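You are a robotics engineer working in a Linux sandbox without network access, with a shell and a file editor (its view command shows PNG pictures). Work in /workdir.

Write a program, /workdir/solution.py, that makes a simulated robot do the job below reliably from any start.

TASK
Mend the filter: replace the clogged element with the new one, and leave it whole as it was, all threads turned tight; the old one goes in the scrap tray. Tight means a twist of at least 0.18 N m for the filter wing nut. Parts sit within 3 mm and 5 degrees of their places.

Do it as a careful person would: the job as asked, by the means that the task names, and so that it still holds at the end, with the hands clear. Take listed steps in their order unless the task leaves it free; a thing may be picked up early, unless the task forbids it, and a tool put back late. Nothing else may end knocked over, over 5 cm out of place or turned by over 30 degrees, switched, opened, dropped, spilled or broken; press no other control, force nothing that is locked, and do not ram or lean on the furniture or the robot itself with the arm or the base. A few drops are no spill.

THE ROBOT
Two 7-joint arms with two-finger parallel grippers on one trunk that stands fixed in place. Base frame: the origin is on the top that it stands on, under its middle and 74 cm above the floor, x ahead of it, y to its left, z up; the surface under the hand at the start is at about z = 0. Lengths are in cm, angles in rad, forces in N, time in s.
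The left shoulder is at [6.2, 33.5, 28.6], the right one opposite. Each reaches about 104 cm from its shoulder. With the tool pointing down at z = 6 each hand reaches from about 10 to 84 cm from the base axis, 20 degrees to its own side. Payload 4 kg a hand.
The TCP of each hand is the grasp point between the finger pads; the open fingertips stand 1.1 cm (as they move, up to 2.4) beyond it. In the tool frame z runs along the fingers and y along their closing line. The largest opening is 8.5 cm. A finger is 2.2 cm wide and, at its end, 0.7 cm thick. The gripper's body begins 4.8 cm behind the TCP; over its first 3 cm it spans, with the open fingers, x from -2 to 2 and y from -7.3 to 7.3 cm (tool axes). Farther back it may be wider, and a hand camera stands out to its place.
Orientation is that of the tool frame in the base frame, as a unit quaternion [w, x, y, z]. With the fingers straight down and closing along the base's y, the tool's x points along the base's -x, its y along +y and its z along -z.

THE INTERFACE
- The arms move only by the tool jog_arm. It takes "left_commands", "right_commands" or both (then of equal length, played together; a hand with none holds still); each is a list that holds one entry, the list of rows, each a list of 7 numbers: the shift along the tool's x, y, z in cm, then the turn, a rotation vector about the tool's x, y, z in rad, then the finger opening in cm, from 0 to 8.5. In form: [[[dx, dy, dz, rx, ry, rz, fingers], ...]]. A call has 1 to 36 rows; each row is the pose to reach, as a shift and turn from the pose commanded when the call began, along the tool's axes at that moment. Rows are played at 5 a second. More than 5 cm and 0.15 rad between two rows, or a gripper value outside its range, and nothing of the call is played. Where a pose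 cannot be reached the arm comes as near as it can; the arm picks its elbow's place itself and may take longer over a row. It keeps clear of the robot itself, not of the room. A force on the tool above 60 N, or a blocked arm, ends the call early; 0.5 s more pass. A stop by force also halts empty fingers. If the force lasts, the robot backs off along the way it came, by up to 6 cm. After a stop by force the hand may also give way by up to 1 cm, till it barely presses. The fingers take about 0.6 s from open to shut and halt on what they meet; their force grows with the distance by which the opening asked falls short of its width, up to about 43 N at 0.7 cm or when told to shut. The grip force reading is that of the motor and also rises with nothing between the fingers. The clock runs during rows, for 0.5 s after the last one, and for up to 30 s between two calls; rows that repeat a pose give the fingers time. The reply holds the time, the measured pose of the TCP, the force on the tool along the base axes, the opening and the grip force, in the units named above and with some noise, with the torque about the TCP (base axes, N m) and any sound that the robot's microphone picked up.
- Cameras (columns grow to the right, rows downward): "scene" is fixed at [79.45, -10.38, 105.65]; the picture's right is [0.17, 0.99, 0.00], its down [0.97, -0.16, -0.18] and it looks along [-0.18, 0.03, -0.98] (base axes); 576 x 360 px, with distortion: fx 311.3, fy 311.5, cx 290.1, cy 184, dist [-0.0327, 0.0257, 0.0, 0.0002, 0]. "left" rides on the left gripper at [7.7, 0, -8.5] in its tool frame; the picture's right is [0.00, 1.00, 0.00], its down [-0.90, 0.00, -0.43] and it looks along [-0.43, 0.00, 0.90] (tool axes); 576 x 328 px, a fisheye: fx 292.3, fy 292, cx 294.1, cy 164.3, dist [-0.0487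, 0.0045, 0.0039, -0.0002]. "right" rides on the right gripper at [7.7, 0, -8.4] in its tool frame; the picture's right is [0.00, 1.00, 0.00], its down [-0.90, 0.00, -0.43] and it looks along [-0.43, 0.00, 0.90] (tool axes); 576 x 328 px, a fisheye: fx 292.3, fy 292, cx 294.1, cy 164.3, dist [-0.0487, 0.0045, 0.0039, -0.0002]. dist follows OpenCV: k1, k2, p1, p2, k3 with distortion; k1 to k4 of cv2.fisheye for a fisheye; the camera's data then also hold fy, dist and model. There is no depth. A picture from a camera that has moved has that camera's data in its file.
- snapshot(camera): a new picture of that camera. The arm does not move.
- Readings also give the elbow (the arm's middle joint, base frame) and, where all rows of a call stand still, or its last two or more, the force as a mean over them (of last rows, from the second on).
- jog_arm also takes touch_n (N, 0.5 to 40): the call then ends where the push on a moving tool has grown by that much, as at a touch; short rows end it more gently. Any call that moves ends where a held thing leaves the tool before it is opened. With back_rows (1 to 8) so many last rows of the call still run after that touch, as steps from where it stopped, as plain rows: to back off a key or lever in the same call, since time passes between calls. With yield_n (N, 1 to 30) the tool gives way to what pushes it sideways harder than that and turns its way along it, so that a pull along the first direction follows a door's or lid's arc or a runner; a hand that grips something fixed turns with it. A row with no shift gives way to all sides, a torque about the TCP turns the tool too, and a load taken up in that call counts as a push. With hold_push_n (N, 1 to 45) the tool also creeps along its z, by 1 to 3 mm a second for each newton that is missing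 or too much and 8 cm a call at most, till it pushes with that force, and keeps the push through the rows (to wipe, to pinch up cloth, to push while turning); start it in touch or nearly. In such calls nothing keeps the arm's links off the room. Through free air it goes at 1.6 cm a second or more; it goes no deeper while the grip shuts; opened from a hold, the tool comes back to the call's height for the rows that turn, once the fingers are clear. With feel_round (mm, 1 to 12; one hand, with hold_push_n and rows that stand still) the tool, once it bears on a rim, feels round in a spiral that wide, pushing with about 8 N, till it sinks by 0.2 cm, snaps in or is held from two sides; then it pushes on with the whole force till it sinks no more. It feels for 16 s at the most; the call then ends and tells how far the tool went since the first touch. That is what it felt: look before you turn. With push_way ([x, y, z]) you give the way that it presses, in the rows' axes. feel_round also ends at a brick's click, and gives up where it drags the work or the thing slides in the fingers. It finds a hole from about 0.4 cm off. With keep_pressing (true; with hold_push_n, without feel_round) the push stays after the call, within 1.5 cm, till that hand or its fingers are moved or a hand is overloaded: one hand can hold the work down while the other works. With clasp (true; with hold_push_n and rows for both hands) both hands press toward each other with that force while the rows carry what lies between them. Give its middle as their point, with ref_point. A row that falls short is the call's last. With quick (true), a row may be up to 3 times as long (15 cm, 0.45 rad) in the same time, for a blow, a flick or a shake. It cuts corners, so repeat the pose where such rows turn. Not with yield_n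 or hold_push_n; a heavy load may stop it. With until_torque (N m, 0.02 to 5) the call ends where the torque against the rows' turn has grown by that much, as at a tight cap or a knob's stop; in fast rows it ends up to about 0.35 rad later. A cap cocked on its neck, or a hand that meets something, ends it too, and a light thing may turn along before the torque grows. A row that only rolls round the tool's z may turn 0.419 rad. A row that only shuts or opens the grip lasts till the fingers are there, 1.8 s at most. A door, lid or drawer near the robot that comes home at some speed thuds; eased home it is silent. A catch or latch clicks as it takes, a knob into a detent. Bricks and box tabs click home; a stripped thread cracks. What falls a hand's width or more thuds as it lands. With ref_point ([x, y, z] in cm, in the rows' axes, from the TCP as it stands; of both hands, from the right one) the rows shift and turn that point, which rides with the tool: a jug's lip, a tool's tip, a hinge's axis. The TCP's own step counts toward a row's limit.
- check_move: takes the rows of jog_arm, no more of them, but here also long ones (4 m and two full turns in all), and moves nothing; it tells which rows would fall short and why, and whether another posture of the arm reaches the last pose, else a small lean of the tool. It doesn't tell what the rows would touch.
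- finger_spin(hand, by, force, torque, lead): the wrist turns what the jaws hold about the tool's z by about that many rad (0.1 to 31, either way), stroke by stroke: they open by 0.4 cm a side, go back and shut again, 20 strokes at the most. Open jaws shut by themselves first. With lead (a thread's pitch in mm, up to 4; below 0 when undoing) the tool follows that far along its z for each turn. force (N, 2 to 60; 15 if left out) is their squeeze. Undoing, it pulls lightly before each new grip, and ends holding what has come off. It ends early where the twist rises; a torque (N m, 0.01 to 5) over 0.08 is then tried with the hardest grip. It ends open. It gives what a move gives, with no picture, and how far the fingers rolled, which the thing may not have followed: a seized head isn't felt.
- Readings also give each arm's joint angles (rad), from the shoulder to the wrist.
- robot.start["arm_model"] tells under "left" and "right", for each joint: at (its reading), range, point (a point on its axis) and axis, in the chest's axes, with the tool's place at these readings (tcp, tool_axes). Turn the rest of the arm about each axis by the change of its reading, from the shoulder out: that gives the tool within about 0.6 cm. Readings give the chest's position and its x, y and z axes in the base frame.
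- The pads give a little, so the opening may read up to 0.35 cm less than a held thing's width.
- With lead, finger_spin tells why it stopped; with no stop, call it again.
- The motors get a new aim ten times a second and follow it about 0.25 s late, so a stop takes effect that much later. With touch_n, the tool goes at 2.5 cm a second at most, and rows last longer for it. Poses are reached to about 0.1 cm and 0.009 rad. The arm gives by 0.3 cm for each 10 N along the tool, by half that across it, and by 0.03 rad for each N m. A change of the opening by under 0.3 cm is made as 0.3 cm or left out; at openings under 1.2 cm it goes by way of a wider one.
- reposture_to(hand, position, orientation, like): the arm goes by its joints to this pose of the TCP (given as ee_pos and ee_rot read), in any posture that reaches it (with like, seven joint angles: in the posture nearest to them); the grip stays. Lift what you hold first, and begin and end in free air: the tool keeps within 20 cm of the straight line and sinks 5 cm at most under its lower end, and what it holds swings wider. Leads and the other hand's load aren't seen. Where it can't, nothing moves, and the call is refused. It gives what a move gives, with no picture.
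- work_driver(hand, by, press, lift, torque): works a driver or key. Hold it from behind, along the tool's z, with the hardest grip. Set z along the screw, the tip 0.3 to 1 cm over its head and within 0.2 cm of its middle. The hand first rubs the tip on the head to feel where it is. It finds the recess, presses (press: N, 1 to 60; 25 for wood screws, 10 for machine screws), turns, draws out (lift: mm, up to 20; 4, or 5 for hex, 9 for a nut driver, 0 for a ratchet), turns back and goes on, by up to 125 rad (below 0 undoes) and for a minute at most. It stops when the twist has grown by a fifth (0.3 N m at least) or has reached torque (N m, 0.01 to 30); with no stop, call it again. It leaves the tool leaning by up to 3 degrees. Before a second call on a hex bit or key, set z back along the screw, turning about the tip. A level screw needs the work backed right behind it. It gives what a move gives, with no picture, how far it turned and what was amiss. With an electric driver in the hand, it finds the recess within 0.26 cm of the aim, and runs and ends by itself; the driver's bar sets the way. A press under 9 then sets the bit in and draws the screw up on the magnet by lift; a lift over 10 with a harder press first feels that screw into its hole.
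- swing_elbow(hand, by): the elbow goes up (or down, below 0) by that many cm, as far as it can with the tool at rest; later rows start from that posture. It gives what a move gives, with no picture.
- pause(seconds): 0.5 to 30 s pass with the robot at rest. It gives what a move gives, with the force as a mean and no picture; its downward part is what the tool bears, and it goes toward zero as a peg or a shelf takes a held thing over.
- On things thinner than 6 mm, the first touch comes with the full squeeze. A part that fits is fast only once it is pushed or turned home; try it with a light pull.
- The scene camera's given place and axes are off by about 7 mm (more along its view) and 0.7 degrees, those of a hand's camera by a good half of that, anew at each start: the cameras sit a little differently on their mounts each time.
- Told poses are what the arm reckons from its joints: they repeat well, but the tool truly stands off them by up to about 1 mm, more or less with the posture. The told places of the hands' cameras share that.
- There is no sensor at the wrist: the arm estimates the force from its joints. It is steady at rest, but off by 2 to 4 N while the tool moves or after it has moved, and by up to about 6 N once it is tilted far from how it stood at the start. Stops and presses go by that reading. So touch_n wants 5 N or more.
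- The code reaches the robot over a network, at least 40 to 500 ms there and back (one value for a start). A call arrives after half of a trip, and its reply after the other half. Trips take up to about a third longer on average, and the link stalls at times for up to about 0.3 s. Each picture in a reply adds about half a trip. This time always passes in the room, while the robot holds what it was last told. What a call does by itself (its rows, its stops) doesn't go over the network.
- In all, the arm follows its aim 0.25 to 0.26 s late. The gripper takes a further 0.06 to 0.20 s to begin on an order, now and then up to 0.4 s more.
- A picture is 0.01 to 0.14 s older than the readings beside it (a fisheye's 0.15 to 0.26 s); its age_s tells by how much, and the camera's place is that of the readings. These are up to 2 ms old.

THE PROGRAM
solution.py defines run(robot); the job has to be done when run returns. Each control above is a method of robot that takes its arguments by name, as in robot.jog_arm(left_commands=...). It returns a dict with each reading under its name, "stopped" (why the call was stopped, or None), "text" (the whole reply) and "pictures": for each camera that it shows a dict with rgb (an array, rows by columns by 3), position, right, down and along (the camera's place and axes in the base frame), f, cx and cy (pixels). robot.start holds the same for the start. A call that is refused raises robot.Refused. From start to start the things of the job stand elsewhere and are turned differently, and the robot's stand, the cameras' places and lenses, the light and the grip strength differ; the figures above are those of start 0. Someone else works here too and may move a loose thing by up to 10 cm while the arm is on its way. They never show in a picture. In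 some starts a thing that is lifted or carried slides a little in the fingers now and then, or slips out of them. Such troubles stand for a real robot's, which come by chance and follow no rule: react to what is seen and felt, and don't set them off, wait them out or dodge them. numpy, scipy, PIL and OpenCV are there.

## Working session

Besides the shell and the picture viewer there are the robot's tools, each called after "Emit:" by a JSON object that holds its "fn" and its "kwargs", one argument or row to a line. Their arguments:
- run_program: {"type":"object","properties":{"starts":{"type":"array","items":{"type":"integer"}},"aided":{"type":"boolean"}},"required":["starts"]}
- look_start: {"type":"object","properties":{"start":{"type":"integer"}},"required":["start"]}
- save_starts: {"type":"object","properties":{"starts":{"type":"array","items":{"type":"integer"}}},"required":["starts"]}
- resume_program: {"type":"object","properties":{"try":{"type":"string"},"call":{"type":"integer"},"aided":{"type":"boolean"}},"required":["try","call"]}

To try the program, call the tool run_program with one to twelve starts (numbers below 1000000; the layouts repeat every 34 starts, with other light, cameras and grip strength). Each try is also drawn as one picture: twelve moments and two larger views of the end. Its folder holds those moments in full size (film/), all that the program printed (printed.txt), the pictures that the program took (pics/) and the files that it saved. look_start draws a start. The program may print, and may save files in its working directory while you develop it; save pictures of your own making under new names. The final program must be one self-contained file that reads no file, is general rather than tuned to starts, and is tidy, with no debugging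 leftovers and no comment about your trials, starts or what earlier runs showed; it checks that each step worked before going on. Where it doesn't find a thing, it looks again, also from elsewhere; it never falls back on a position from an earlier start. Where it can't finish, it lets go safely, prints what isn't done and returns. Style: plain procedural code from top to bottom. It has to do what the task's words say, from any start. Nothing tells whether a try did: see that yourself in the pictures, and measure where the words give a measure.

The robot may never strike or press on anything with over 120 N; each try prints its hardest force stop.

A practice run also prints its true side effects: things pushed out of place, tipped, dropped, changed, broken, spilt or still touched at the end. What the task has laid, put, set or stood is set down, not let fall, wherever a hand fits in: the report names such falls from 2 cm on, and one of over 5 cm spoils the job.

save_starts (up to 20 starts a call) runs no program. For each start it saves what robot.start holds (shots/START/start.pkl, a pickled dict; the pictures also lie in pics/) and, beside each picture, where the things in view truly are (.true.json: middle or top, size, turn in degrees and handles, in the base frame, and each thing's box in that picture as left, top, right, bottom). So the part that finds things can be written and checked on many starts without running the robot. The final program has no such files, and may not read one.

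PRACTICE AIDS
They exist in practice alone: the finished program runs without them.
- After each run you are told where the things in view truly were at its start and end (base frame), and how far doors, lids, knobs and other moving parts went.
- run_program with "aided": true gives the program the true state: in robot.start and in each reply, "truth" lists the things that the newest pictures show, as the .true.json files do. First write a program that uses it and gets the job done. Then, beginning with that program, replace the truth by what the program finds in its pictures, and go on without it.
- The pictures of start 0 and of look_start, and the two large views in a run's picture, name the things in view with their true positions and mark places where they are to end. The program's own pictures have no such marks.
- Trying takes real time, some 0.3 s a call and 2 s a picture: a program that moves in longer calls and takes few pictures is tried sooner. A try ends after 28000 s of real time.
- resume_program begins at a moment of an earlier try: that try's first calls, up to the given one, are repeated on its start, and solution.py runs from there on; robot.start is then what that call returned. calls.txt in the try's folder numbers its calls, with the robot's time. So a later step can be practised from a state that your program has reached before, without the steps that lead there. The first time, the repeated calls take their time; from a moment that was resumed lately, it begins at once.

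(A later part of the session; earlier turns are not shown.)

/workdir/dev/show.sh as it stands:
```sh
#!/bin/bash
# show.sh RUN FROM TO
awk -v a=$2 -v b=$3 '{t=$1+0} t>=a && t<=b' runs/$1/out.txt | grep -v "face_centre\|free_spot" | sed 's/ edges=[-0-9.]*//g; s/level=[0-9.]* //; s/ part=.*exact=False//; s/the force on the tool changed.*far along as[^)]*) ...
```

Emit:
{"fn": "run_program", "kwargs": {
  "starts": [1044,1045,1046,1047,1048,1049,1050,1051,1052,1053,2128,2081]
}}

```text
start 1044: the program ran to its end; ended at 837 s after 421 calls; force stops 0; side effects: none; picture: runs/030_start1044/film.png
truly, at the start (base frame, cm): new element middle [65.6, -12.3, 4.6], turned -106.0 degrees; filter canister middle [52.0, -0.4, 10.5], turned 135.0 degrees; filter wing nut middle [52.0, -0.4, 16.6], turned 135.0 degrees; scrap tray top [29.7, 10.6, 1.9], turned 135.0 degrees; oil filter leaflet middle [24.4, -25.1, 13.3], turned 128.0 degrees; scrap tray middle [29.7, 10.6, 2.9], turned 135.0 degrees; oil filter base middle [52.0, -0.4, 8.9], turned 135.0 degrees; oil filter parts board middle [49.9, -2.5, 1.1], turned 135.0 degrees
truly, at the end (base frame, cm): filter canister middle [52.0, -0.3, 10.5], turned 134.0 degrees; filter wing nut middle [52.0, -0.3, 16.6], turned -100.0 degrees; clogged element middle [29.5, 10.6, 5.0], turned 132.0 degrees; scrap tray top [29.7, 10.6, 1.9], turned 135.0 degrees; oil filter leaflet middle [24.4, -25.1, 13.3], turned 128.0 degrees
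Trouble: the new element slipped out of the fingers.
Trouble: the wing nut slipped out of the fingers.
The wing nut is tight at about 0.90 N m.

start 1045: the program ran to its end; ended at 739 s after 379 calls; force stops 0; side effects: none; picture: runs/030_start1045/film.png
truly, at the start (base frame, cm): new element middle [56.2, -20.7, 4.6], turned 67.0 degrees; filter canister middle [56.5, 3.0, 10.5], turned 90.0 degrees; filter wing nut middle [56.5, 3.0, 16.6], turned 90.0 degrees; scrap tray top [48.5, 26.5, 1.9], turned 90.0 degrees; oil filter leaflet middle [21.4, -1.5, 13.3], turned 90.0 degrees; scrap tray middle [48.5, 26.5, 2.9], turned 90.0 degrees
truly, at the end (base frame, cm): filter canister middle [56.5, 3.1, 10.5], turned 89.0 degrees; filter wing nut middle [56.5, 3.0, 16.6], turned -100.0 degrees; clogged element middle [48.0, 26.6, 5.0], turned 112.0 degrees; scrap tray top [48.5, 26.5, 1.9], turned 90.0 degrees; scrap tray middle [48.5, 26.5, 2.9], turned 90.0 degrees
The wing nut is tight at about 0.65 N m.

start 1046: the program ran to its end; ended at 692 s after 373 calls; force stops 0; side effects: none; picture: runs/030_start1046/film.png
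truly, at the start (base frame, cm): new element middle [58.9, -17.2, 4.6], turned 37.0 degrees; filter canister middle [51.5, -2.0, 10.5], turned 90.0 degrees; filter wing nut middle [51.5, -2.0, 16.6], turned 90.0 degrees; scrap tray top [43.5, 21.5, 1.9], turned 90.0 degrees; scrap tray middle [43.5, 21.5, 2.9], turned 90.0 degrees; oil filter leaflet middle [16.9, -4.2, 13.3], turned 92.0 degrees; oil filter base middle [51.5, -2.0, 8.9], turned 90.0 degrees; oil filter parts board middle [48.5, -2.0, 1.1], turned 90.0 degrees
truly, at the end (base frame, cm): filter canister middle [51.6, -2.0, 10.5], turned 89.0 degrees; filter wing nut middle [51.5, -2.0, 16.6], turned -101.0 degrees; clogged element middle [43.6, 21.5, 5.0], turned 110.0 degrees; scrap tray top [43.5, 21.5, 1.9], turned 90.0 degrees; scrap tray middle [43.5, 21.5, 2.9], turned 90.0 degrees
The wing nut is tight at about 0.63 N m.

start 1047: the program ran to its end; ended at 609 s after 325 calls; force stops 0; side effects: none; picture: runs/030_start1047/film.png
truly, at the start (base frame, cm): new element middle [66.1, 22.8, 4.6], turned 161.0 degrees; filter canister middle [52.0, 21.5, 10.5], turned -180.0 degrees; filter wing nut middle [52.0, 21.5, 16.6], turned -180.0 degrees; scrap tray top [28.5, 13.5, 1.9], turned 180.0 degrees; oil filter leaflet middle [53.2, -15.7, 13.3], turned -161.0 degrees; scrap tray middle [28.5, 13.5, 2.9], turned 180.0 degrees; oil filter base middle [52.0, 21.5, 8.9], turned 180.0 degrees; oil filter parts board middle [52.0, 18.5, 1.1], turned 180.0 degrees
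truly, at the end (base frame, cm): filter canister middle [52.1, 21.5, 10.5], turned -173.0 degrees; filter wing nut middle [52.0, 21.5, 16.6], turned -73.0 degrees; clogged element middle [28.5, 13.5, 5.0], turned 153.0 degrees; scrap tray top [28.5, 13.5, 1.9], turned 180.0 degrees; oil filter base middle [52.0, 21.5, 8.9], turned 179.0 degrees; oil filter leaflet middle [53.2, -15.7, 13.3], turned -161.0 degrees; oil filter parts board middle [52.0, 18.5, 1.1], turned 180.0 degrees
The wing nut is tight at about 0.61 N m.

start 1048: the program ran to its end; ended at 829 s after 424 calls; force stops 0; side effects: none; picture: runs/030_start1048/film.png
truly, at the start (base frame, cm): new element middle [67.6, -11.6, 4.6], turned 120.0 degrees; filter canister middle [56.5, -7.0, 10.5], turned 90.0 degrees; filter wing nut middle [56.5, -7.0, 16.6], turned 90.0 degrees; scrap tray top [48.5, 16.5, 1.9], turned 90.0 degrees; oil filter leaflet middle [19.5, -5.1, 13.3], turned 83.0 degrees; scrap tray middle [48.5, 16.5, 2.9], turned 90.0 degrees; oil filter base middle [56.5, -7.0, 8.9], turned 90.0 degrees; oil filter parts board middle [53.5, -7.0, 1.1], turned 90.0 degrees
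truly, at the end (base frame, cm): filter canister middle [56.6, -7.0, 10.5], turned 90.0 degrees; filter wing nut middle [56.5, -7.0, 16.6], turned -100.0 degrees; clogged element middle [48.6, 16.5, 5.0], turned 107.0 degrees; scrap tray top [48.5, 16.5, 1.9], turned 90.0 degrees; scrap tray middle [48.5, 16.5, 2.9], turned 90.0 degrees
Trouble: the new element slipped out of the fingers.
Trouble: the new element slipped out of the fingers.
The wing nut is tight at about 0.61 N m.

start 1049: the program ran to its end; ended at 692 s after 364 calls; force stops 0; side effects: none; picture: runs/030_start1049/film.png
truly, at the start (base frame, cm): new element middle [65.3, -17.3, 4.6], turned -155.0 degrees; filter canister middle [52.0, -0.4, 10.5], turned 135.0 degrees; filter wing nut middle [52.0, -0.4, 16.6], turned 135.0 degrees; scrap tray top [29.7, 10.6, 1.9], turned 135.0 degrees; oil filter leaflet middle [21.7, -20.6, 13.3], turned 127.0 degrees; scrap tray middle [29.7, 10.6, 2.9], turned 135.0 degrees; oil filter base middle [52.0, -0.4, 8.9], turned 135.0 degrees; oil filter parts board middle [49.9, -2.5, 1.1], turned 135.0 degrees
truly, at the end (base frame, cm): filter canister middle [52.0, -0.3, 10.5], turned 134.0 degrees; filter wing nut middle [52.0, -0.3, 16.6], turned -100.0 degrees; clogged element middle [29.5, 10.7, 5.0], turned 127.0 degrees; scrap tray top [29.7, 10.6, 1.9], turned 135.0 degrees; oil filter leaflet middle [21.7, -20.6, 13.3], turned 127.0 degrees
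The wing nut is tight at about 0.54 N m.

start 1050: the program ran to its end; ended at 683 s after 365 calls; force stops 0; side effects: none; picture: runs/030_start1050/film.png
truly, at the start (base frame, cm): new element middle [59.5, -13.7, 4.6], turned 129.0 degrees; filter canister middle [52.0, -0.4, 10.5], turned 135.0 degrees; filter wing nut middle [52.0, -0.4, 16.6], turned 135.0 degrees; scrap tray top [29.7, 10.6, 1.9], turned 135.0 degrees; oil filter leaflet middle [20.9, -18.5, 13.3], turned 133.0 degrees; scrap tray middle [29.7, 10.6, 2.9], turned 135.0 degrees; oil filter base middle [52.0, -0.4, 8.9], turned 135.0 degrees; oil filter parts board middle [49.9, -2.5, 1.1], turned 135.0 degrees
truly, at the end (base frame, cm): filter canister middle [52.0, -0.3, 10.5], turned 134.0 degrees; filter wing nut middle [52.0, -0.3, 16.6], turned -103.0 degrees; clogged element middle [29.4, 10.7, 5.0], turned 127.0 degrees; scrap tray top [29.7, 10.6, 1.9], turned 135.0 degrees; oil filter leaflet middle [20.9, -18.5, 13.3], turned 133.0 degrees
The wing nut is tight at about 0.74 N m.

start 1051: the program ran to its end; ended at 776 s after 420 calls; force stops 0; side effects: none; picture: runs/030_start1051/film.png
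truly, at the start (base frame, cm): new element middle [67.0, -25.1, 4.6], turned 65.0 degrees; filter canister middle [56.5, -7.0, 10.5], turned 90.0 degrees; filter wing nut middle [56.5, -7.0, 16.6], turned 90.0 degrees; scrap tray top [48.5, 16.5, 1.9], turned 90.0 degrees; oil filter leaflet middle [21.7, 4.8, 13.3], turned 80.0 degrees; scrap tray middle [48.5, 16.5, 2.9], turned 90.0 degrees; oil filter base middle [56.5, -7.0, 8.9], turned 90.0 degrees; oil filter parts board middle [53.5, -7.0, 1.1], turned 90.0 degrees
truly, at the end (base frame, cm): filter canister middle [56.5, -6.9, 10.5], turned 90.0 degrees; filter wing nut middle [56.5, -7.0, 16.6], turned -126.0 degrees; clogged element middle [48.5, 16.5, 5.0], turned 107.0 degrees; scrap tray top [48.5, 16.5, 1.9], turned 90.0 degrees; scrap tray middle [48.5, 16.5, 2.9], turned 90.0 degrees
The wing nut is tight at about 0.62 N m.

start 1052: the program ran to its end; ended at 806 s after 382 calls; force stops 0; side effects: none; picture: runs/030_start1052/film.png
truly, at the start (base frame, cm): new element middle [67.0, 33.1, 4.6], turned 71.0 degrees; filter canister middle [52.0, 21.5, 10.5], turned 180.0 degrees; filter wing nut middle [52.0, 21.5, 16.6], turned 180.0 degrees; scrap tray top [28.5, 13.5, 1.9], turned 180.0 degrees; scrap tray middle [28.5, 13.5, 2.9], turned 180.0 degrees; oil filter leaflet middle [53.9, -15.8, 13.3], turned 167.0 degrees; oil filter base middle [52.0, 21.5, 8.9], turned 180.0 degrees; oil filter parts board middle [52.0, 18.5, 1.1], turned 180.0 degrees
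truly, at the end (base frame, cm): filter canister middle [52.0, 21.6, 10.5], turned -174.0 degrees; filter wing nut middle [52.0, 21.5, 16.6], turned -103.0 degrees; clogged element middle [28.5, 13.5, 5.0], turned 153.0 degrees; oil filter base middle [52.0, 21.5, 8.9], turned 179.0 degrees; oil filter leaflet middle [53.9, -15.8, 13.3], turned 167.0 degrees; oil filter parts board middle [52.0, 18.5, 1.1], turned 180.0 degrees
The wing nut is tight at about 0.66 N m.

start 1053: the program ran to its end; ended at 805 s after 397 calls; force stops 0; side effects: none; picture: runs/030_start1053/film.png
truly, at the start (base frame, cm): new element middle [53.6, -14.0, 4.6], turned 142.0 degrees; filter canister middle [44.9, -0.4, 10.5], turned 135.0 degrees; filter wing nut middle [44.9, -0.4, 16.6], turned 135.0 degrees; scrap tray top [22.6, 10.6, 1.9], turned 135.0 degrees; oil filter leaflet middle [21.5, -21.1, 13.3], turned 132.0 degrees; oil filter base middle [44.9, -0.4, 8.9], turned 135.0 degrees; scrap tray middle [22.6, 10.6, 2.9], turned 135.0 degrees; oil filter parts board middle [42.8, -2.5, 1.1], turned 135.0 degrees
truly, at the end (base frame, cm): filter canister middle [44.9, -0.3, 10.5], turned 134.0 degrees; filter wing nut middle [44.9, -0.3, 16.6], turned -94.0 degrees; clogged element middle [22.4, 10.8, 5.0], turned 123.0 degrees; scrap tray top [22.6, 10.6, 1.9], turned 135.0 degrees; oil filter leaflet middle [21.5, -21.1, 13.3], turned 132.0 degrees
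Trouble: the new element slipped out of the fingers.
Trouble: the canister slipped out of the fingers.
The wing nut is tight at about 0.52 N m.

start 2128: the program ran to its end; ended at 665 s after 384 calls; force stops 0; side effects: none; picture: runs/030_start2128/film.png
truly, at the start (base frame, cm): new element middle [57.1, 1.6, 4.6], turned -96.0 degrees; filter canister middle [48.4, -3.9, 10.5], turned 135.0 degrees; filter wing nut middle [48.4, -3.9, 16.6], turned 135.0 degrees; scrap tray top [26.2, 7.1, 1.9], turned 135.0 degrees; oil filter leaflet middle [20.0, -20.7, 13.3], turned 137.0 degrees; scrap tray middle [26.2, 7.1, 2.9], turned 135.0 degrees; oil filter base middle [48.4, -3.9, 8.9], turned 135.0 degrees; oil filter parts board middle [46.3, -6.0, 1.1], turned 135.0 degrees
truly, at the end (base frame, cm): filter canister middle [48.4, -3.9, 10.5], turned 135.0 degrees; filter wing nut middle [48.4, -3.9, 16.6], turned -122.0 degrees; clogged element middle [26.0, 7.1, 5.0], turned 123.0 degrees; scrap tray top [26.2, 7.1, 1.9], turned 135.0 degrees; oil filter leaflet middle [20.0, -20.7, 13.3], turned 137.0 degrees
The wing nut is tight at about 0.65 N m.

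start 2081: the program ran to its end; ended at 672 s after 361 calls; force stops 0; side effects: none; picture: runs/030_start2081/film.png
truly, at the start (base frame, cm): new element middle [60.8, -12.0, 4.6], turned -44.0 degrees; filter canister middle [48.4, 3.2, 10.5], turned 135.0 degrees; filter wing nut middle [48.4, 3.2, 16.6], turned 135.0 degrees; scrap tray top [26.2, 14.1, 1.9], turned 135.0 degrees; oil filter leaflet middle [27.2, -26.2, 13.3], turned 132.0 degrees; scrap tray middle [26.2, 14.1, 2.9], turned 135.0 degrees; oil filter base middle [48.4, 3.2, 8.9], turned 135.0 degrees; oil filter parts board middle [46.3, 1.1, 1.1], turned 135.0 degrees
truly, at the end (base frame, cm): filter canister middle [48.5, 3.2, 10.5], turned 134.0 degrees; filter wing nut middle [48.4, 3.2, 16.6], turned -101.0 degrees; clogged element middle [25.9, 14.2, 5.0], turned 126.0 degrees; scrap tray top [26.2, 14.1, 1.9], turned 135.0 degrees; oil filter leaflet middle [27.2, -26.2, 13.3], turned 132.0 degrees
The wing nut is tight at about 0.78 N m.
```

```bash
cd /workdir; grep -il "crack\|strip" runs/*/out.txt runs/*/printed.txt runs/*/calls.txt 2>/dev/null | head; cat dev/mkresume.py; grep -h "twist\|torque grew" runs/030_start1044/out.txt runs/030_start1049/out.txt| cut -c1-100; tail -22 runs/030_start1044/calls.txt | cut -c1-160; for r in runs/00[2-9]* runs/01[0-4]*; do echo $r $(grep -i -c "torq\|twist" $r/printed.txt); done
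```

```text
"""usage: mkresume.py RUN PIC 'code' ; code runs with robot, state as at that picture; STEP(i) continues the job"""
import sys,pickle,numpy as np
run,k,code=sys.argv[1],int(sys.argv[2]),sys.argv[3]
L=pickle.load(open(f'runs/{run}/log.pkl','rb'))
calls=[l.split() for l in open(f'runs/{run}/calls.txt') if l[0].isdigit()]
n=[i for i,c in enumerate(calls) if c[-1]=='snapshot'][k]
while calls[n][-1]=='snapshot': n-=1
mount={c:np.zeros(6) for c in ('scene','left','right')}
for l in L: mount[l['cam']]=l['pic']['fix']
np.set_printoptions(precision=5,suppress=True,threshold=100000,legacy='1.25')
sys.path.insert(0,'dev'); import off,logs
l0=logs.load(run)[0]; off.site.update(L[-1]['site']); p0=off.pic_of(l0); p0['fix']=mount['scene']; off.note_clutter(p0)
clutter=off.site['clutter'].data; clutter=clutter[off.behind_board(clutter)<25].round(1).tolist()
src=open('dev/core.py').read()+open('dev/harness.py').read()
src+=f'''
array=np.array
def core_run(robot):
    now.update(robot.start); site.update({ {a:b for a,b in L[k]['site'].items() if a!='clutter'}!r}); where.update({L[k]['where']!r}); mount.update({mount!r})
    for hand,s in (('left',1),('right',-1)):
        shoulder[hand]=np.array([6.2,33.5*s,28.6]); aim[hand]=measured(hand); opening[hand]=min(8.5,now[hand+'_finger_gap'])
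    site['clutter']=KDTree({clutter!r})
'''+''.join('    '+l+'\n' for l in code.split('\n'))
open('solution.py','w').write(src); print('try',run,'call',calls[n][0],L[k]['tag'])
 662.8 twist () -> 0.13
 792.9 twist () -> 0.45
 797.9 twist () -> 0.14
 805.4 twist () -> 0.71
 810.4 twist () -> 0.22
 816.6 twist () -> 0.94
 821.7 twist () -> 0.04
 546.3 twist () -> 0.27
 671.2 twist () -> 0.58
 675.8 twist () -> 0.05
400 804.2 s pause
401 805.4 s pause
402 806.9 s jog_arm
403 808.1 s pause
404 809.2 s pause
405 810.4 s pause
406 811.9 s jog_arm
407 813.0 s jog_arm
408 814.2 s pause
409 815.4 s pause
410 816.6 s pause
411 818.1 s jog_arm
412 819.3 s pause
413 820.5 s pause
414 821.7 s pause
415 823.2 s jog_arm
416 823.4 s snapshot
417 824.6 s jog_arm
418 827.3 s jog_arm
419 833.0 s jog_arm
420 834.0 s jog_arm
421 837.3 s reposture_to
runs/002_start1
runs/004_start1 3
runs/005_start1 0
runs/006_start1 0
runs/007_start1 0
runs/008_start1 0
runs/009_start1 0
runs/010_start1 2
runs/011_start1 0
runs/012_start1 0
runs/013_start1 3
runs/014_start1 2grep: runs/002_start1/printed.txt: No such file or directory
```

```bash
cd /workdir && N=$(grep " pic " runs/030_start1049/out.txt | tail -1 | awk '{print $3}'); python3 dev/mkresume.py 030_start1049 $N "
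grip_nut(robot, -1)
builtins.print('idle', twist(robot))
for i in range(26):
    if stance('left')[1] < easy_yaw('left', site['stud']) - 2.2: break
    roll(robot, -0.08, until_torque=3)
    snd = [l for l in now['text'].split(chr(10)) if 'heard' in l]
    t = twist(robot); r = robot.snapshot(camera='scene'); n = TRUE.get('filter wing nut', {})
    builtins.print(i, 'yaw %.2f twist %.2f gap %.2f' % (stance('left')[1], t, now['left_finger_gap']), n.get('yaw'), snd)
    if t > 3: break
fingers(robot, 'left', 5.6); builtins.print('idle', twist(robot)); rise(robot, 'left', 25)"
```

```text
try 030_start1049 call 358 tighten_nut
```

Emit:
{"fn": "resume_program", "kwargs": {
  "try": "030_start1049",
  "call": 358,
  "aided": true
}}

```text
start 1049: the program ran to its end; ended at 820 s after 145 calls; force stops 0; side effects: none; picture: runs/031_start1049/film.png
truly, at the start (base frame, cm): new element middle [65.3, -17.3, 4.6], turned -155.0 degrees; filter canister middle [52.0, -0.4, 10.5], turned 135.0 degrees; filter wing nut middle [52.0, -0.4, 16.6], turned 135.0 degrees; scrap tray top [29.7, 10.6, 1.9], turned 135.0 degrees; oil filter leaflet middle [21.7, -20.6, 13.3], turned 127.0 degrees; scrap tray middle [29.7, 10.6, 2.9], turned 135.0 degrees; oil filter base middle [52.0, -0.4, 8.9], turned 135.0 degrees; oil filter parts board middle [49.9, -2.5, 1.1], turned 135.0 degrees
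truly, at the end (base frame, cm): filter canister middle [52.0, -0.4, 10.5], turned 133.0 degrees; filter wing nut middle [52.0, -0.4, 16.6], turned 180.0 degrees; clogged element middle [29.8, 11.3, 5.0], turned 126.0 degrees; scrap tray top [30.0, 11.2, 1.9], turned 133.0 degrees; oil filter base middle [52.0, -0.4, 8.9], turned 133.0 degrees; oil filter parts board middle [49.8, -2.4, 1.1], turned 133.0 degrees; scrap tray middle [30.0, 11.2, 2.9], turned 133.0 degrees; oil filter leaflet middle [21.7, -20.6, 13.3], turned 127.0 degrees
idle 0.17
0 yaw 4.11 twist 0.42 gap 1.68 -100.0 []
1 yaw 4.03 twist 0.61 gap 1.76 -100.0 []
2 yaw 3.95 twist 0.80 gap 1.80 -104.0 []
3 yaw 3.87 twist 0.97 gap 1.84 -108.0 []
4 yaw 3.79 twist 0.90 gap 1.88 -111.0 []
5 yaw 3.71 twist 0.97 gap 2.00 -113.0 []
6 yaw 3.63 twist 1.14 gap 2.08 -117.0 []
7 yaw 3.55 twist 1.20 gap 2.16 -120.0 []
8 yaw 3.47 twist 1.16 gap 2.24 -123.0 []
9 yaw 3.39 twist 1.28 gap 2.32 -126.0 []
10 yaw 3.31 twist 1.37 gap 2.44 -129.0 []
11 yaw 3.23 twist 1.50 gap 2.52 -132.0 []
12 yaw 3.15 twist 1.46 gap 2.60 -135.0 []
13 yaw 3.07 twist 1.60 gap 2.72 -139.0 []
14 yaw 2.99 twist 1.60 gap 2.80 -142.0 []
15 yaw 2.91 twist 1.61 gap 2.88 -145.0 []
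16 yaw 2.83 twist 1.94 gap 3.00 -148.0 []
17 yaw 2.83 twist 2.09 gap 3.12 -151.0 []
18 yaw 2.75 twist 1.92 gap 3.20 -155.0 []
19 yaw 2.67 twist 2.22 gap 3.32 -158.0 []
20 yaw 2.59 twist 2.18 gap 3.40 -161.0 []
21 yaw 2.51 twist 2.49 gap 3.48 -165.0 []
22 yaw 2.43 twist 2.66 gap 3.56 -169.0 []
23 yaw 2.35 twist 2.76 gap 3.64 -172.0 []
24 yaw 2.27 twist 2.63 gap 3.68 -177.0 []
25 yaw 2.19 twist 3.03 gap 3.76 180.0 []
idle 0.02666666666666667
             ~~~~^^^^^^^^^^^^^^^^^^^
  File "solution.py", line 641, in rise
    return z > tcp[2] + 0.2 and move(robot, hand, *eased(hand, at_height(tcp, z), yaw, lean), step=1.5, **limits)
                                ~~~~^^^^^^^^^^^^^^^^^^^^^^^^^^^^^^^^^^^^^^^^^^^^^^^^^^^^^^^^^^^^^^^^^^^^^^^^^^^^^
  File "solution.py", line 625, in move
    if play(robot, hand, rows, **limits):
       ~~~~^^^^^^^^^^^^^^^^^^^^^^^^^^^^^
  File "solution.py", line 607, in play
    raise Trouble(f'the {hand} hand did not get where it was sent')
<run_path>.Trouble: the left hand did not get where it was sent
```

```bash
cd /workdir && (cat dev/core.py dev/harness.py; echo "NFAULT, MODES, FORCED = 2, ['slip', 'slip', 'near'], {'wing nut': 'topple'}"; cat dev/faults.py) > solution.py && python3 -c "import ast;ast.parse(open('solution.py').read())"
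```

```text
(no output)
```

Emit:
{"fn": "run_program", "kwargs": {
  "starts": [3400,3401,3402,3403,3404,3405,3407,3409,3413,3414,3420,3424],
  "aided": true
}}

```text
start 3400: the program ran to its end; ended at 1005 s after 523 calls; force stops 0; side effects: none; picture: runs/032_start3400/film.png
truly, at the start (base frame, cm): new element middle [68.3, -20.9, 4.6], turned 29.0 degrees; filter canister middle [56.5, -7.0, 10.5], turned 90.0 degrees; filter wing nut middle [56.5, -7.0, 16.6], turned 90.0 degrees; scrap tray top [48.5, 16.5, 1.9], turned 90.0 degrees; oil filter leaflet middle [22.6, -1.7, 13.3], turned 79.0 degrees; scrap tray middle [48.5, 16.5, 2.9], turned 90.0 degrees
truly, at the end (base frame, cm): filter canister middle [56.6, -7.0, 10.5], turned 89.0 degrees; filter wing nut middle [56.5, -7.0, 16.6], turned -99.0 degrees; clogged element middle [48.5, 16.5, 5.0], turned 107.0 degrees; scrap tray top [48.5, 16.5, 1.9], turned 90.0 degrees; scrap tray middle [48.5, 16.5, 2.9], turned 90.0 degrees
Trouble: the new element slipped out of the fingers.
Trouble: the new element slipped out of the fingers.
FAULT topple wing nut
Trouble: the wing nut slipped out of the fingers.
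Trouble: the wing nut slipped out of the fingers.
Trouble: the spring slipped out of the fingers.
FAULT slip spring
Trouble: the spring slipped out of the fingers.
The wing nut is tight at about 0.64 N m.

start 3401: the program ran to its end; ended at 962 s after 438 calls; force stops 0; side effects: none; picture: runs/032_start3401/film.png
truly, at the start (base frame, cm): new element middle [72.7, 26.4, 4.6], turned 180.0 degrees; filter canister middle [47.0, 21.5, 10.5], turned 180.0 degrees; filter wing nut middle [47.0, 21.5, 16.6], turned 180.0 degrees; scrap tray top [23.5, 13.5, 1.9], turned 180.0 degrees; oil filter leaflet middle [45.1, -14.2, 13.3], turned -176.0 degrees; scrap tray middle [23.5, 13.5, 2.9], turned 180.0 degrees; oil filter base middle [47.0, 21.5, 8.9], turned 180.0 degrees; oil filter parts board middle [47.0, 18.5, 1.1], turned 180.0 degrees
truly, at the end (base frame, cm): filter canister middle [47.1, 21.4, 10.5], turned -175.0 degrees; filter wing nut middle [47.0, 21.5, 16.6], turned 101.0 degrees; clogged element middle [23.0, 13.6, 5.0], turned 162.0 degrees; scrap tray top [23.3, 13.5, 1.9], turned -180.0 degrees; oil filter base middle [47.0, 21.5, 8.9], turned 179.0 degrees; oil filter leaflet middle [45.1, -14.2, 13.3], turned -176.0 degrees; oil filter parts board middle [47.0, 18.5, 1.1], turned 180.0 degrees
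FAULT topple wing nut
Trouble: the wing nut slipped out of the fingers.
Trouble: the left hand did not get where it was sent.
Trouble: the left hand did not get where it was sent.
FAULT slip old element
Trouble: the old element slipped out of the fingers.
The wing nut is tight at about 0.67 N m.

start 3402: the program ran to its end; ended at 1473 s after 667 calls; force stops 0; side effects: none; picture: runs/032_start3402/film.png
truly, at the start (base frame, cm): new element middle [58.7, -22.4, 4.6], turned 100.0 degrees; filter canister middle [56.5, -7.0, 10.5], turned 90.0 degrees; filter wing nut middle [56.5, -7.0, 16.6], turned 90.0 degrees; scrap tray top [48.5, 16.5, 1.9], turned 90.0 degrees; scrap tray middle [48.5, 16.5, 2.9], turned 90.0 degrees; oil filter leaflet middle [25.3, 5.2, 13.3], turned 95.0 degrees; oil filter base middle [56.5, -7.0, 8.9], turned 90.0 degrees; oil filter parts board middle [53.5, -7.0, 1.1], turned 90.0 degrees
truly, at the end (base frame, cm): filter canister middle [56.5, -6.9, 10.5], turned 90.0 degrees; filter wing nut middle [56.5, -7.0, 16.6], turned 57.0 degrees; clogged element middle [48.1, 16.6, 5.0], turned 14.0 degrees; scrap tray top [48.4, 16.7, 1.9], turned 90.0 degrees; scrap tray middle [48.4, 16.7, 2.9], turned 90.0 degrees
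FAULT topple wing nut
Trouble: the wing nut slipped out of the fingers.
FAULT near old element
Trouble: the old element slipped out of the fingers.
Trouble: the new element does not go down to its seat.
FAULT slip spring
Trouble: the spring slipped out of the fingers.
The wing nut is tight at about 0.65 N m.

start 3403: the program ran to its end; ended at 1780 s after 797 calls; force stops 0; side effects: of new on the floor; picture: runs/032_start3403/film.png
truly, at the start (base frame, cm): new element middle [66.7, -14.9, 4.6], turned -123.0 degrees; filter canister middle [44.9, -0.4, 10.5], turned 135.0 degrees; filter wing nut middle [44.9, -0.4, 16.6], turned 135.0 degrees; scrap tray top [22.6, 10.6, 1.9], turned 135.0 degrees; oil filter leaflet middle [24.7, -23.6, 13.3], turned 133.0 degrees; oil filter base middle [44.9, -0.4, 8.9], turned 135.0 degrees; oil filter parts board middle [42.8, -2.5, 1.1], turned 135.0 degrees; scrap tray middle [22.6, 10.6, 2.9], turned 135.0 degrees
truly, at the end (base frame, cm): filter spring middle [30.1, -2.2, 2.4], turned 120.0 degrees; filter canister middle [42.9, -15.1, 6.5], turned 122.0 degrees; filter wing nut middle [36.5, -8.6, 2.7], turned 147.0 degrees; clogged element middle [22.4, 10.8, 5.0], turned 124.0 degrees; scrap tray top [22.6, 10.6, 1.9], turned 135.0 degrees; oil filter leaflet middle [24.7, -23.6, 13.3], turned 133.0 degrees
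FAULT topple wing nut
Trouble: the wing nut slipped out of the fingers.
Trouble: the canister slipped out of the fingers.
FAULT near new element
Trouble: the new element slipped out of the fingers.
Trouble: the new element is nowhere to be seen.
Trouble: the new element is nowhere to be seen.
Trouble: the new element is nowhere to be seen.
Trouble: the new element is nowhere to be seen.
Trouble: the new element is nowhere to be seen.
Not done: fit the new element
Not done: refit the spring
Not done: refit the canister
Not done: start the wing nut on its thread
Not done: tighten the wing nut

start 3404: the program ran to its end; ended at 841 s after 470 calls; force stops 0; side effects: of old was dropped, not set down; picture: runs/032_start3404/film.png
truly, at the start (base frame, cm): new element middle [74.5, 23.8, 4.6], turned 145.0 degrees; filter canister middle [57.0, 26.5, 10.5], turned 180.0 degrees; filter wing nut middle [57.0, 26.5, 16.6], turned 180.0 degrees; scrap tray top [33.5, 18.5, 1.9], turned 180.0 degrees; oil filter leaflet middle [62.0, -10.1, 13.3], turned 164.0 degrees; scrap tray middle [33.5, 18.5, 2.9], turned 180.0 degrees; oil filter base middle [57.0, 26.5, 8.9], turned 180.0 degrees; oil filter parts board middle [57.0, 23.5, 1.1], turned 180.0 degrees
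truly, at the end (base frame, cm): filter canister middle [57.0, 26.5, 10.5], turned 179.0 degrees; filter wing nut middle [57.0, 26.5, 16.6], turned 83.0 degrees; clogged element middle [33.6, 18.5, 5.0], turned 152.0 degrees; scrap tray top [33.5, 18.5, 1.9], turned 180.0 degrees; oil filter base middle [57.0, 26.5, 8.9], turned 179.0 degrees; oil filter parts board middle [57.0, 23.5, 1.1], turned 180.0 degrees; scrap tray middle [33.5, 18.5, 2.9], turned 180.0 degrees
FAULT topple wing nut
Trouble: the wing nut slipped out of the fingers.
FAULT slip old element
Trouble: the old element slipped out of the fingers.
FAULT slip wing nut
Trouble: the wing nut slipped out of the fingers.
The wing nut is tight at about 0.68 N m.

start 3405: the program ran to its end; ended at 840 s after 436 calls; force stops 0; side effects: none; picture: runs/032_start3405/film.png
truly, at the start (base frame, cm): new element middle [67.3, -3.4, 4.6], turned -133.0 degrees; filter canister middle [56.5, 3.0, 10.5], turned 90.0 degrees; filter wing nut middle [56.5, 3.0, 16.6], turned 90.0 degrees; scrap tray top [48.5, 26.5, 1.9], turned 90.0 degrees; oil filter leaflet middle [20.5, -3.7, 13.3], turned 88.0 degrees; scrap tray middle [48.5, 26.5, 2.9], turned 90.0 degrees; oil filter base middle [56.5, 3.0, 8.9], turned 90.0 degrees; oil filter parts board middle [53.5, 3.0, 1.1], turned 90.0 degrees
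truly, at the end (base frame, cm): filter canister middle [56.5, 3.0, 10.5], turned 88.0 degrees; filter wing nut middle [56.5, 3.0, 16.6], turned -97.0 degrees; clogged element middle [48.4, 26.5, 5.0], turned 112.0 degrees; scrap tray top [48.5, 26.5, 1.9], turned 90.0 degrees; scrap tray middle [48.5, 26.5, 2.9], turned 90.0 degrees
FAULT topple wing nut
Trouble: the wing nut slipped out of the fingers.
FAULT slip spring
Trouble: the spring slipped out of the fingers.
The wing nut is tight at about 0.65 N m.

start 3407: the program ran to its end; ended at 1881 s after 929 calls; force stops 0; side effects: none; picture: runs/032_start3407/film.png
truly, at the start (base frame, cm): new element middle [60.8, -12.0, 4.6], turned -44.0 degrees; filter canister middle [48.4, 3.2, 10.5], turned 135.0 degrees; filter wing nut middle [48.4, 3.2, 16.6], turned 135.0 degrees; scrap tray top [26.2, 14.1, 1.9], turned 135.0 degrees; oil filter leaflet middle [27.2, -26.2, 13.3], turned 132.0 degrees; oil filter base middle [48.4, 3.2, 8.9], turned 135.0 degrees; scrap tray middle [26.2, 14.1, 2.9], turned 135.0 degrees; oil filter parts board middle [46.3, 1.1, 1.1], turned 135.0 degrees
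truly, at the end (base frame, cm): filter canister middle [48.5, 3.1, 10.5], turned 136.0 degrees; filter wing nut middle [45.4, -4.1, 2.4], turned 144.0 degrees; clogged element middle [25.9, 14.2, 5.0], turned 127.0 degrees; scrap tray top [26.2, 14.1, 1.9], turned 135.0 degrees; oil filter leaflet middle [27.2, -26.2, 13.3], turned 132.0 degrees
FAULT topple wing nut
Trouble: the wing nut slipped out of the fingers.
FAULT near wing nut
Trouble: the wing nut slipped out of the fingers.
Trouble: the wing nut could not be picked up.
Trouble: the wing nut is nowhere to be seen.
Trouble: the wing nut could not be picked up.
Trouble: the wing nut could not be picked up.
Trouble: the wing nut is nowhere to be seen.
Not done: start the wing nut on its thread
Not done: tighten the wing nut

start 3409: the program ran to its end; ended at 1255 s after 541 calls; force stops 0; side effects: none; picture: runs/032_start3409/film.png
truly, at the start (base frame, cm): new element middle [55.2, -21.3, 4.6], turned 151.0 degrees; filter canister middle [56.5, -7.0, 10.5], turned 90.0 degrees; filter wing nut middle [56.5, -7.0, 16.6], turned 90.0 degrees; scrap tray top [48.5, 16.5, 1.9], turned 90.0 degrees; oil filter leaflet middle [21.8, 3.6, 13.3], turned 83.0 degrees; scrap tray middle [48.5, 16.5, 2.9], turned 90.0 degrees; oil filter base middle [56.5, -7.0, 8.9], turned 90.0 degrees; oil filter parts board middle [53.5, -7.0, 1.1], turned 90.0 degrees
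truly, at the end (base frame, cm): filter canister middle [56.5, -6.9, 10.5], turned 89.0 degrees; filter wing nut middle [56.5, -7.0, 16.6], turned 72.0 degrees; clogged element middle [48.5, 16.5, 5.0], turned 107.0 degrees; scrap tray top [48.5, 16.5, 1.9], turned 90.0 degrees; scrap tray middle [48.5, 16.5, 2.9], turned 90.0 degrees
FAULT topple wing nut
Trouble: the wing nut slipped out of the fingers.
FAULT slip new element
Trouble: the new element slipped out of the fingers.
FAULT near spring
Trouble: the spring slipped out of the fingers.
The wing nut is tight at about 0.71 N m.

start 3413: the program ran to its end; ended at 1183 s after 599 calls; force stops 0; side effects: none; picture: runs/032_start3413/film.png
truly, at the start (base frame, cm): new element middle [64.5, -9.3, 4.6], turned -32.0 degrees; filter canister middle [52.0, -0.4, 10.5], turned 135.0 degrees; filter wing nut middle [52.0, -0.4, 16.6], turned 135.0 degrees; scrap tray top [29.7, 10.6, 1.9], turned 135.0 degrees; oil filter leaflet middle [35.8, -32.6, 13.3], turned 138.0 degrees; oil filter base middle [52.0, -0.4, 8.9], turned 135.0 degrees; oil filter parts board middle [49.9, -2.5, 1.1], turned 135.0 degrees; scrap tray middle [29.7, 10.6, 2.9], turned 135.0 degrees
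truly, at the end (base frame, cm): filter canister middle [52.0, -0.4, 10.5], turned 122.0 degrees; filter wing nut middle [52.0, -0.3, 16.6], turned -108.0 degrees; clogged element middle [29.4, 10.7, 5.0], turned 127.0 degrees; scrap tray top [29.7, 10.6, 1.9], turned 135.0 degrees; oil filter leaflet middle [35.8, -32.6, 13.3], turned 138.0 degrees
FAULT near new element
Trouble: the new element slipped out of the fingers.
FAULT topple wing nut
Trouble: the wing nut slipped out of the fingers.
FAULT slip new element
Trouble: the new element slipped out of the fingers.
Trouble: the canister slipped out of the fingers.
Trouble: the wing nut slipped out of the fingers.
Trouble: the wing nut slipped out of the fingers.
The wing nut is tight at about 0.54 N m.

start 3414: the program ran to its end; ended at 911 s after 467 calls; force stops 0; side effects: none; picture: runs/032_start3414/film.png
truly, at the start (base frame, cm): new element middle [68.1, -10.9, 4.6], turned 113.0 degrees; filter canister middle [56.5, -7.0, 10.5], turned 90.0 degrees; filter wing nut middle [56.5, -7.0, 16.6], turned 90.0 degrees; scrap tray top [48.5, 16.5, 1.9], turned 90.0 degrees; oil filter leaflet middle [20.6, 2.4, 13.3], turned 101.0 degrees; scrap tray middle [48.5, 16.5, 2.9], turned 90.0 degrees
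truly, at the end (base frame, cm): filter canister middle [56.6, -6.9, 10.5], turned 89.0 degrees; filter wing nut middle [56.5, -7.0, 16.6], turned -102.0 degrees; clogged element middle [48.4, 16.5, 5.0], turned 120.0 degrees; scrap tray top [48.5, 16.5, 1.9], turned 90.0 degrees; scrap tray middle [48.5, 16.5, 2.9], turned 90.0 degrees
FAULT topple wing nut
Trouble: the wing nut slipped out of the fingers.
Trouble: the old element slipped out of the fingers.
FAULT slip wing nut
Trouble: the wing nut slipped out of the fingers.
The wing nut is tight at about 0.62 N m.

start 3420: the program ran to its end; ended at 2223 s after 1057 calls; force stops 0; side effects: none; picture: runs/032_start3420/film.png
truly, at the start (base frame, cm): new element middle [57.1, 1.6, 4.6], turned -96.0 degrees; filter canister middle [48.4, -3.9, 10.5], turned 135.0 degrees; filter wing nut middle [48.4, -3.9, 16.6], turned 135.0 degrees; scrap tray top [26.2, 7.1, 1.9], turned 135.0 degrees; oil filter leaflet middle [20.0, -20.7, 13.3], turned 137.0 degrees; scrap tray middle [26.2, 7.1, 2.9], turned 135.0 degrees; oil filter base middle [48.4, -3.9, 8.9], turned 135.0 degrees; oil filter parts board middle [46.3, -6.0, 1.1], turned 135.0 degrees
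truly, at the end (base frame, cm): new element middle [48.5, -3.9, 8.6], turned -128.0 degrees; filter spring middle [46.3, 1.6, 3.6], turned 132.0 degrees; filter canister middle [31.8, -7.8, 6.5], turned 116.0 degrees; filter wing nut middle [39.6, -12.3, 2.7], turned -33.0 degrees; clogged element middle [26.0, 7.1, 5.0], turned 124.0 degrees; scrap tray top [26.2, 7.1, 1.9], turned 135.0 degrees; oil filter leaflet middle [20.0, -20.7, 13.3], turned 137.0 degrees
FAULT topple wing nut
Trouble: the wing nut slipped out of the fingers.
FAULT slip canister
Trouble: the canister slipped out of the fingers.
FAULT slip spring
Trouble: the spring slipped out of the fingers.
Trouble: the spring could not be picked up.
Trouble: the spring could not be picked up.
Trouble: the spring could not be picked up.
Trouble: the spring could not be picked up.
Trouble: the spring could not be picked up.
Not done: refit the spring
Not done: refit the canister
Not done: start the wing nut on its thread
Not done: tighten the wing nut

start 3424: the program ran to its end; ended at 1176 s after 567 calls; force stops 0; side effects: none; picture: runs/032_start3424/film.png
truly, at the start (base frame, cm): new element middle [65.6, -12.3, 4.6], turned -106.0 degrees; filter canister middle [52.0, -0.4, 10.5], turned 135.0 degrees; filter wing nut middle [52.0, -0.4, 16.6], turned 135.0 degrees; scrap tray top [29.7, 10.6, 1.9], turned 135.0 degrees; oil filter leaflet middle [24.4, -25.1, 13.3], turned 128.0 degrees; scrap tray middle [29.7, 10.6, 2.9], turned 135.0 degrees; oil filter base middle [52.0, -0.4, 8.9], turned 135.0 degrees; oil filter parts board middle [49.9, -2.5, 1.1], turned 135.0 degrees
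truly, at the end (base frame, cm): filter canister middle [52.0, -0.3, 10.5], turned -38.0 degrees; filter wing nut middle [52.0, -0.3, 16.6], turned -92.0 degrees; clogged element middle [29.5, 10.5, 5.0], turned 128.0 degrees; scrap tray top [29.7, 10.6, 1.9], turned 135.0 degrees; oil filter leaflet middle [24.8, -25.0, 13.3], turned 129.0 degrees
Trouble: the new element slipped out of the fingers.
FAULT topple wing nut
Trouble: the wing nut slipped out of the fingers.
FAULT near canister
Trouble: the canister slipped out of the fingers.
FAULT slip canister
Trouble: the canister slipped out of the fingers.
Trouble: the canister slipped out of the fingers.
The wing nut is tight at about 0.50 N m.
```

```bash
cd /workdir && grep -h "FELL\|FAULT" runs/032_start34{03,04,07,20,01,02,24}/out.txt | grep -v PRINT | cut -c1-140; echo; t=$(grep "FELL old" runs/032_start3404/out.txt | awk '{print int($1)}'); dev/show.sh 032_start3404 $((t-12)) $((t+75)) 200 | grep -v fingers
```

```text
 285.3 FAULT topple wing nut u 0.54 (46.82 -12.61 8.99)
 289.7 FELL wing nut (50.30 -13.10 2.70) 0 rel (-12.83 5.19)
 524.2 FAULT near new element u 5.07 (43.09 4.38 25.39)
 529.0 FELL new element (32.80 7.10 -71.40) 90 rel (13.84 3.45)
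 219.5 FAULT topple wing nut u 0.07 (42.90 32.53 8.98)
 223.9 FELL wing nut (44.50 34.70 2.70) 0 rel (12.43 -8.16)
 376.4 FAULT slip old element u 0.83 (37.48 19.92 25.39)
 381.0 FELL old element (37.70 19.10 5.00) 0 rel (19.23 7.44)
 569.7 FAULT slip wing nut u 0.76 (42.89 32.51 18.11)
 573.9 FELL wing nut (43.00 32.50 2.70) 0 rel (13.93 -5.96)
 268.8 FAULT topple wing nut u 0.03 (50.31 -9.57 9.00)
 273.3 FELL wing nut (55.70 -9.40 2.40) 90 rel (-14.05 3.73)
 613.7 FAULT near wing nut u 6.17 (44.18 -1.22 21.66)
 618.2 FELL wing nut (45.50 -4.10 2.40) 128 rel (-3.11 7.26)
 229.3 FAULT topple wing nut u 0.12 (35.71 -1.92 9.01)
 233.9 FELL wing nut (38.40 -2.20 2.70) 0 rel (8.26 5.96)
 326.7 FAULT slip canister u 0.87 (35.18 -5.55 30.20)
 331.2 FELL canister (35.10 -5.60 6.50) 0 rel (8.16 10.70)
 523.0 FAULT slip spring u 0.62 (46.23 1.60 21.50)
 527.3 FELL spring (46.30 1.60 3.60) 0 rel (5.41 -2.33)
 254.1 FAULT topple wing nut u 0.41 (65.06 19.60 9.02)
 259.3 FELL wing nut (65.70 16.10 2.70) 0 rel (-18.65 5.50)
 443.7 FAULT slip old element u 0.10 (44.63 20.83 25.40)
 448.8 FELL old element (40.10 8.00 4.10) 90 rel (6.95 13.60)
 373.8 FAULT topple wing nut u 0.67 (62.47 17.20 9.00)
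 378.5 FELL wing nut (62.20 13.30 2.70) 0 rel (20.12 -5.70)
 550.2 FAULT near old element u 2.60 (55.71 -4.40 25.41)
 555.4 FELL old element (46.80 2.10 4.10) 90 rel (8.99 9.75)
1108.7 FAULT slip spring u 0.55 (44.66 -16.94 14.80)
1113.3 FELL spring (44.60 -17.00 2.40) 0 rel (-10.10 12.03)
 324.3 FAULT topple wing nut u 0.17 (37.25 -3.09 8.98)
 328.9 FELL wing nut (40.20 0.50 2.70) 0 rel (9.07 7.55)
 598.5 FAULT near canister u 5.77 (48.74 4.43 30.19)
 603.4 FELL canister (37.60 23.90 5.30) 90 rel (27.18 -7.50)
 738.5 FAULT slip canister u 0.59 (52.64 -10.09 30.19)
 742.9 FELL canister (51.00 -18.30 5.30) 90 rel (-11.75 13.60)

 371.1 grip (old element {xy=(56.93 26.54) floor=5.50 heading=0.00 tilt=0}) -> True TRUE (57.00 26.50 11.10) 3.14 0
 376.4 FAULT slip old element u 0.83 (37.48 19.92 25.39)
 376.4   !! jog_arm left (heard: thud) (37.46 19.89 25.38) F (2.50 -1.00 -1.00) q (0.21 0.15 -0.20 1.89 0.04 1.11 0.01)
 381.0   pic 24 scene scrap/lower (37.48 19.92 30.40) q (0.21 0.10 -0.20 1.77 0.02 1.27 0.02)
 381.0 FELL old element (37.70 19.10 5.00) 0 rel (19.23 7.44)
 397.2   pic 25 left scrap/find_tray/look_down (33.38 18.63 25.96) q (0.18 -0.14 -0.25 2.20 -0.08 0.78 0.12)
 399.8   pic 26 left scrap/take/search/look_down (37.44 19.92 26.03) q (0.14 -0.06 -0.23 2.12 -0.03 0.78 0.06)
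 399.8 spot (pic old element (37.48 19.92) 16) -> {xy=(40.74 6.22) floor=0.00 heading=0.00 tilt=1.57 score=0.34} TRUE (37.70 19.10 5.00) 2.74 0
 399.8 plan_grip (old element {xy=(40.74 6.22) floor=0.00 heading=0.00 tilt=1.57 score=0.34}) -> {cost=3.74 hand=left tcp=(40.00 6.22 2.96) yaw=-0.00 lean=-0.40 gap=7.20 width=5.20 down=1.15 rest=0} T
 409.0   pic 27 left scrap/take/locate/close_look (39.99 6.16 21.76) q (0.27 0.45 -0.57 1.67 0.27 1.11 2.22)
 409.0 spot (pic old element (40.74 6.22) 4.68) -> {xy=(37.73 13.68) floor=1.90 heading=1.53 tilt=1.57 score=0.36} TRUE (37.70 19.10 5.00) 2.74 0
 409.0 plan_grip (old element {xy=(37.73 13.68) floor=1.90 heading=1.53 tilt=1.57 score=0.36}) -> {cost=2.51 hand=left tcp=(37.76 14.42 4.86) yaw=4.67 lean=-0.40 gap=7.20 width=5.20 down=1.15 rest=0} 
 420.6   pic 28 left scrap/take/locate/close_look (37.76 14.45 21.74) q (0.81 0.25 0.35 1.90 -0.10 1.01 -1.95)
 420.6 spot (pic old element (37.73 13.68) 4.68) -> {xy=(37.58 19.15) floor=1.90 heading=0.00 tilt=0 score=0.39} TRUE (37.70 19.10 5.00) 2.74 0
 420.6 plan_grip (old element {xy=(37.58 19.15) floor=1.90 heading=0.00 tilt=0 score=0.39}) -> {cost=-0.53 hand=left tcp=(37.58 19.15 8.20) yaw=2.71 lean=0 gap=7.80 width=5.25 down=0 rest=0} TRUE (37.
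 432.5 descend (left (37.58 19.15 8.20)) -> -0.02
 436.2 grip (old element {xy=(37.58 19.15) floor=1.90 heading=0.00 tilt=0 score=0.39}) -> True TRUE (37.70 19.00 7.50) 2.74 0
 444.4   !! jog_arm left (stopped in row 14 (left hand): touch) (33.47 18.52 8.19) F (0.80 -0.70 0.90) q (0.53 0.41 0.06 2.26 -0.05 0.47 0.08)
 447.8 descend (left (33.43 18.54 8.20) 1) -> -0.01
 453.0   pic 29 left scrap/find_tray/look_down (33.37 18.59 25.98) q (0.53 -0.15 0.06 2.20 -0.00 0.78 0.02)
 453.0 PRINT Done: put the old element in the tray
 453.0 plan_grip (new element {xy=(70.93 27.54) floor=1.50 heading=0.05 tilt=0}) -> {cost=-0.32 hand=left tcp=(70.93 27.54 7.80) yaw=3.05 lean=0 gap=7.80 width=5.25 down=0 rest=0} TRUE (71.00 27.50 4.
```

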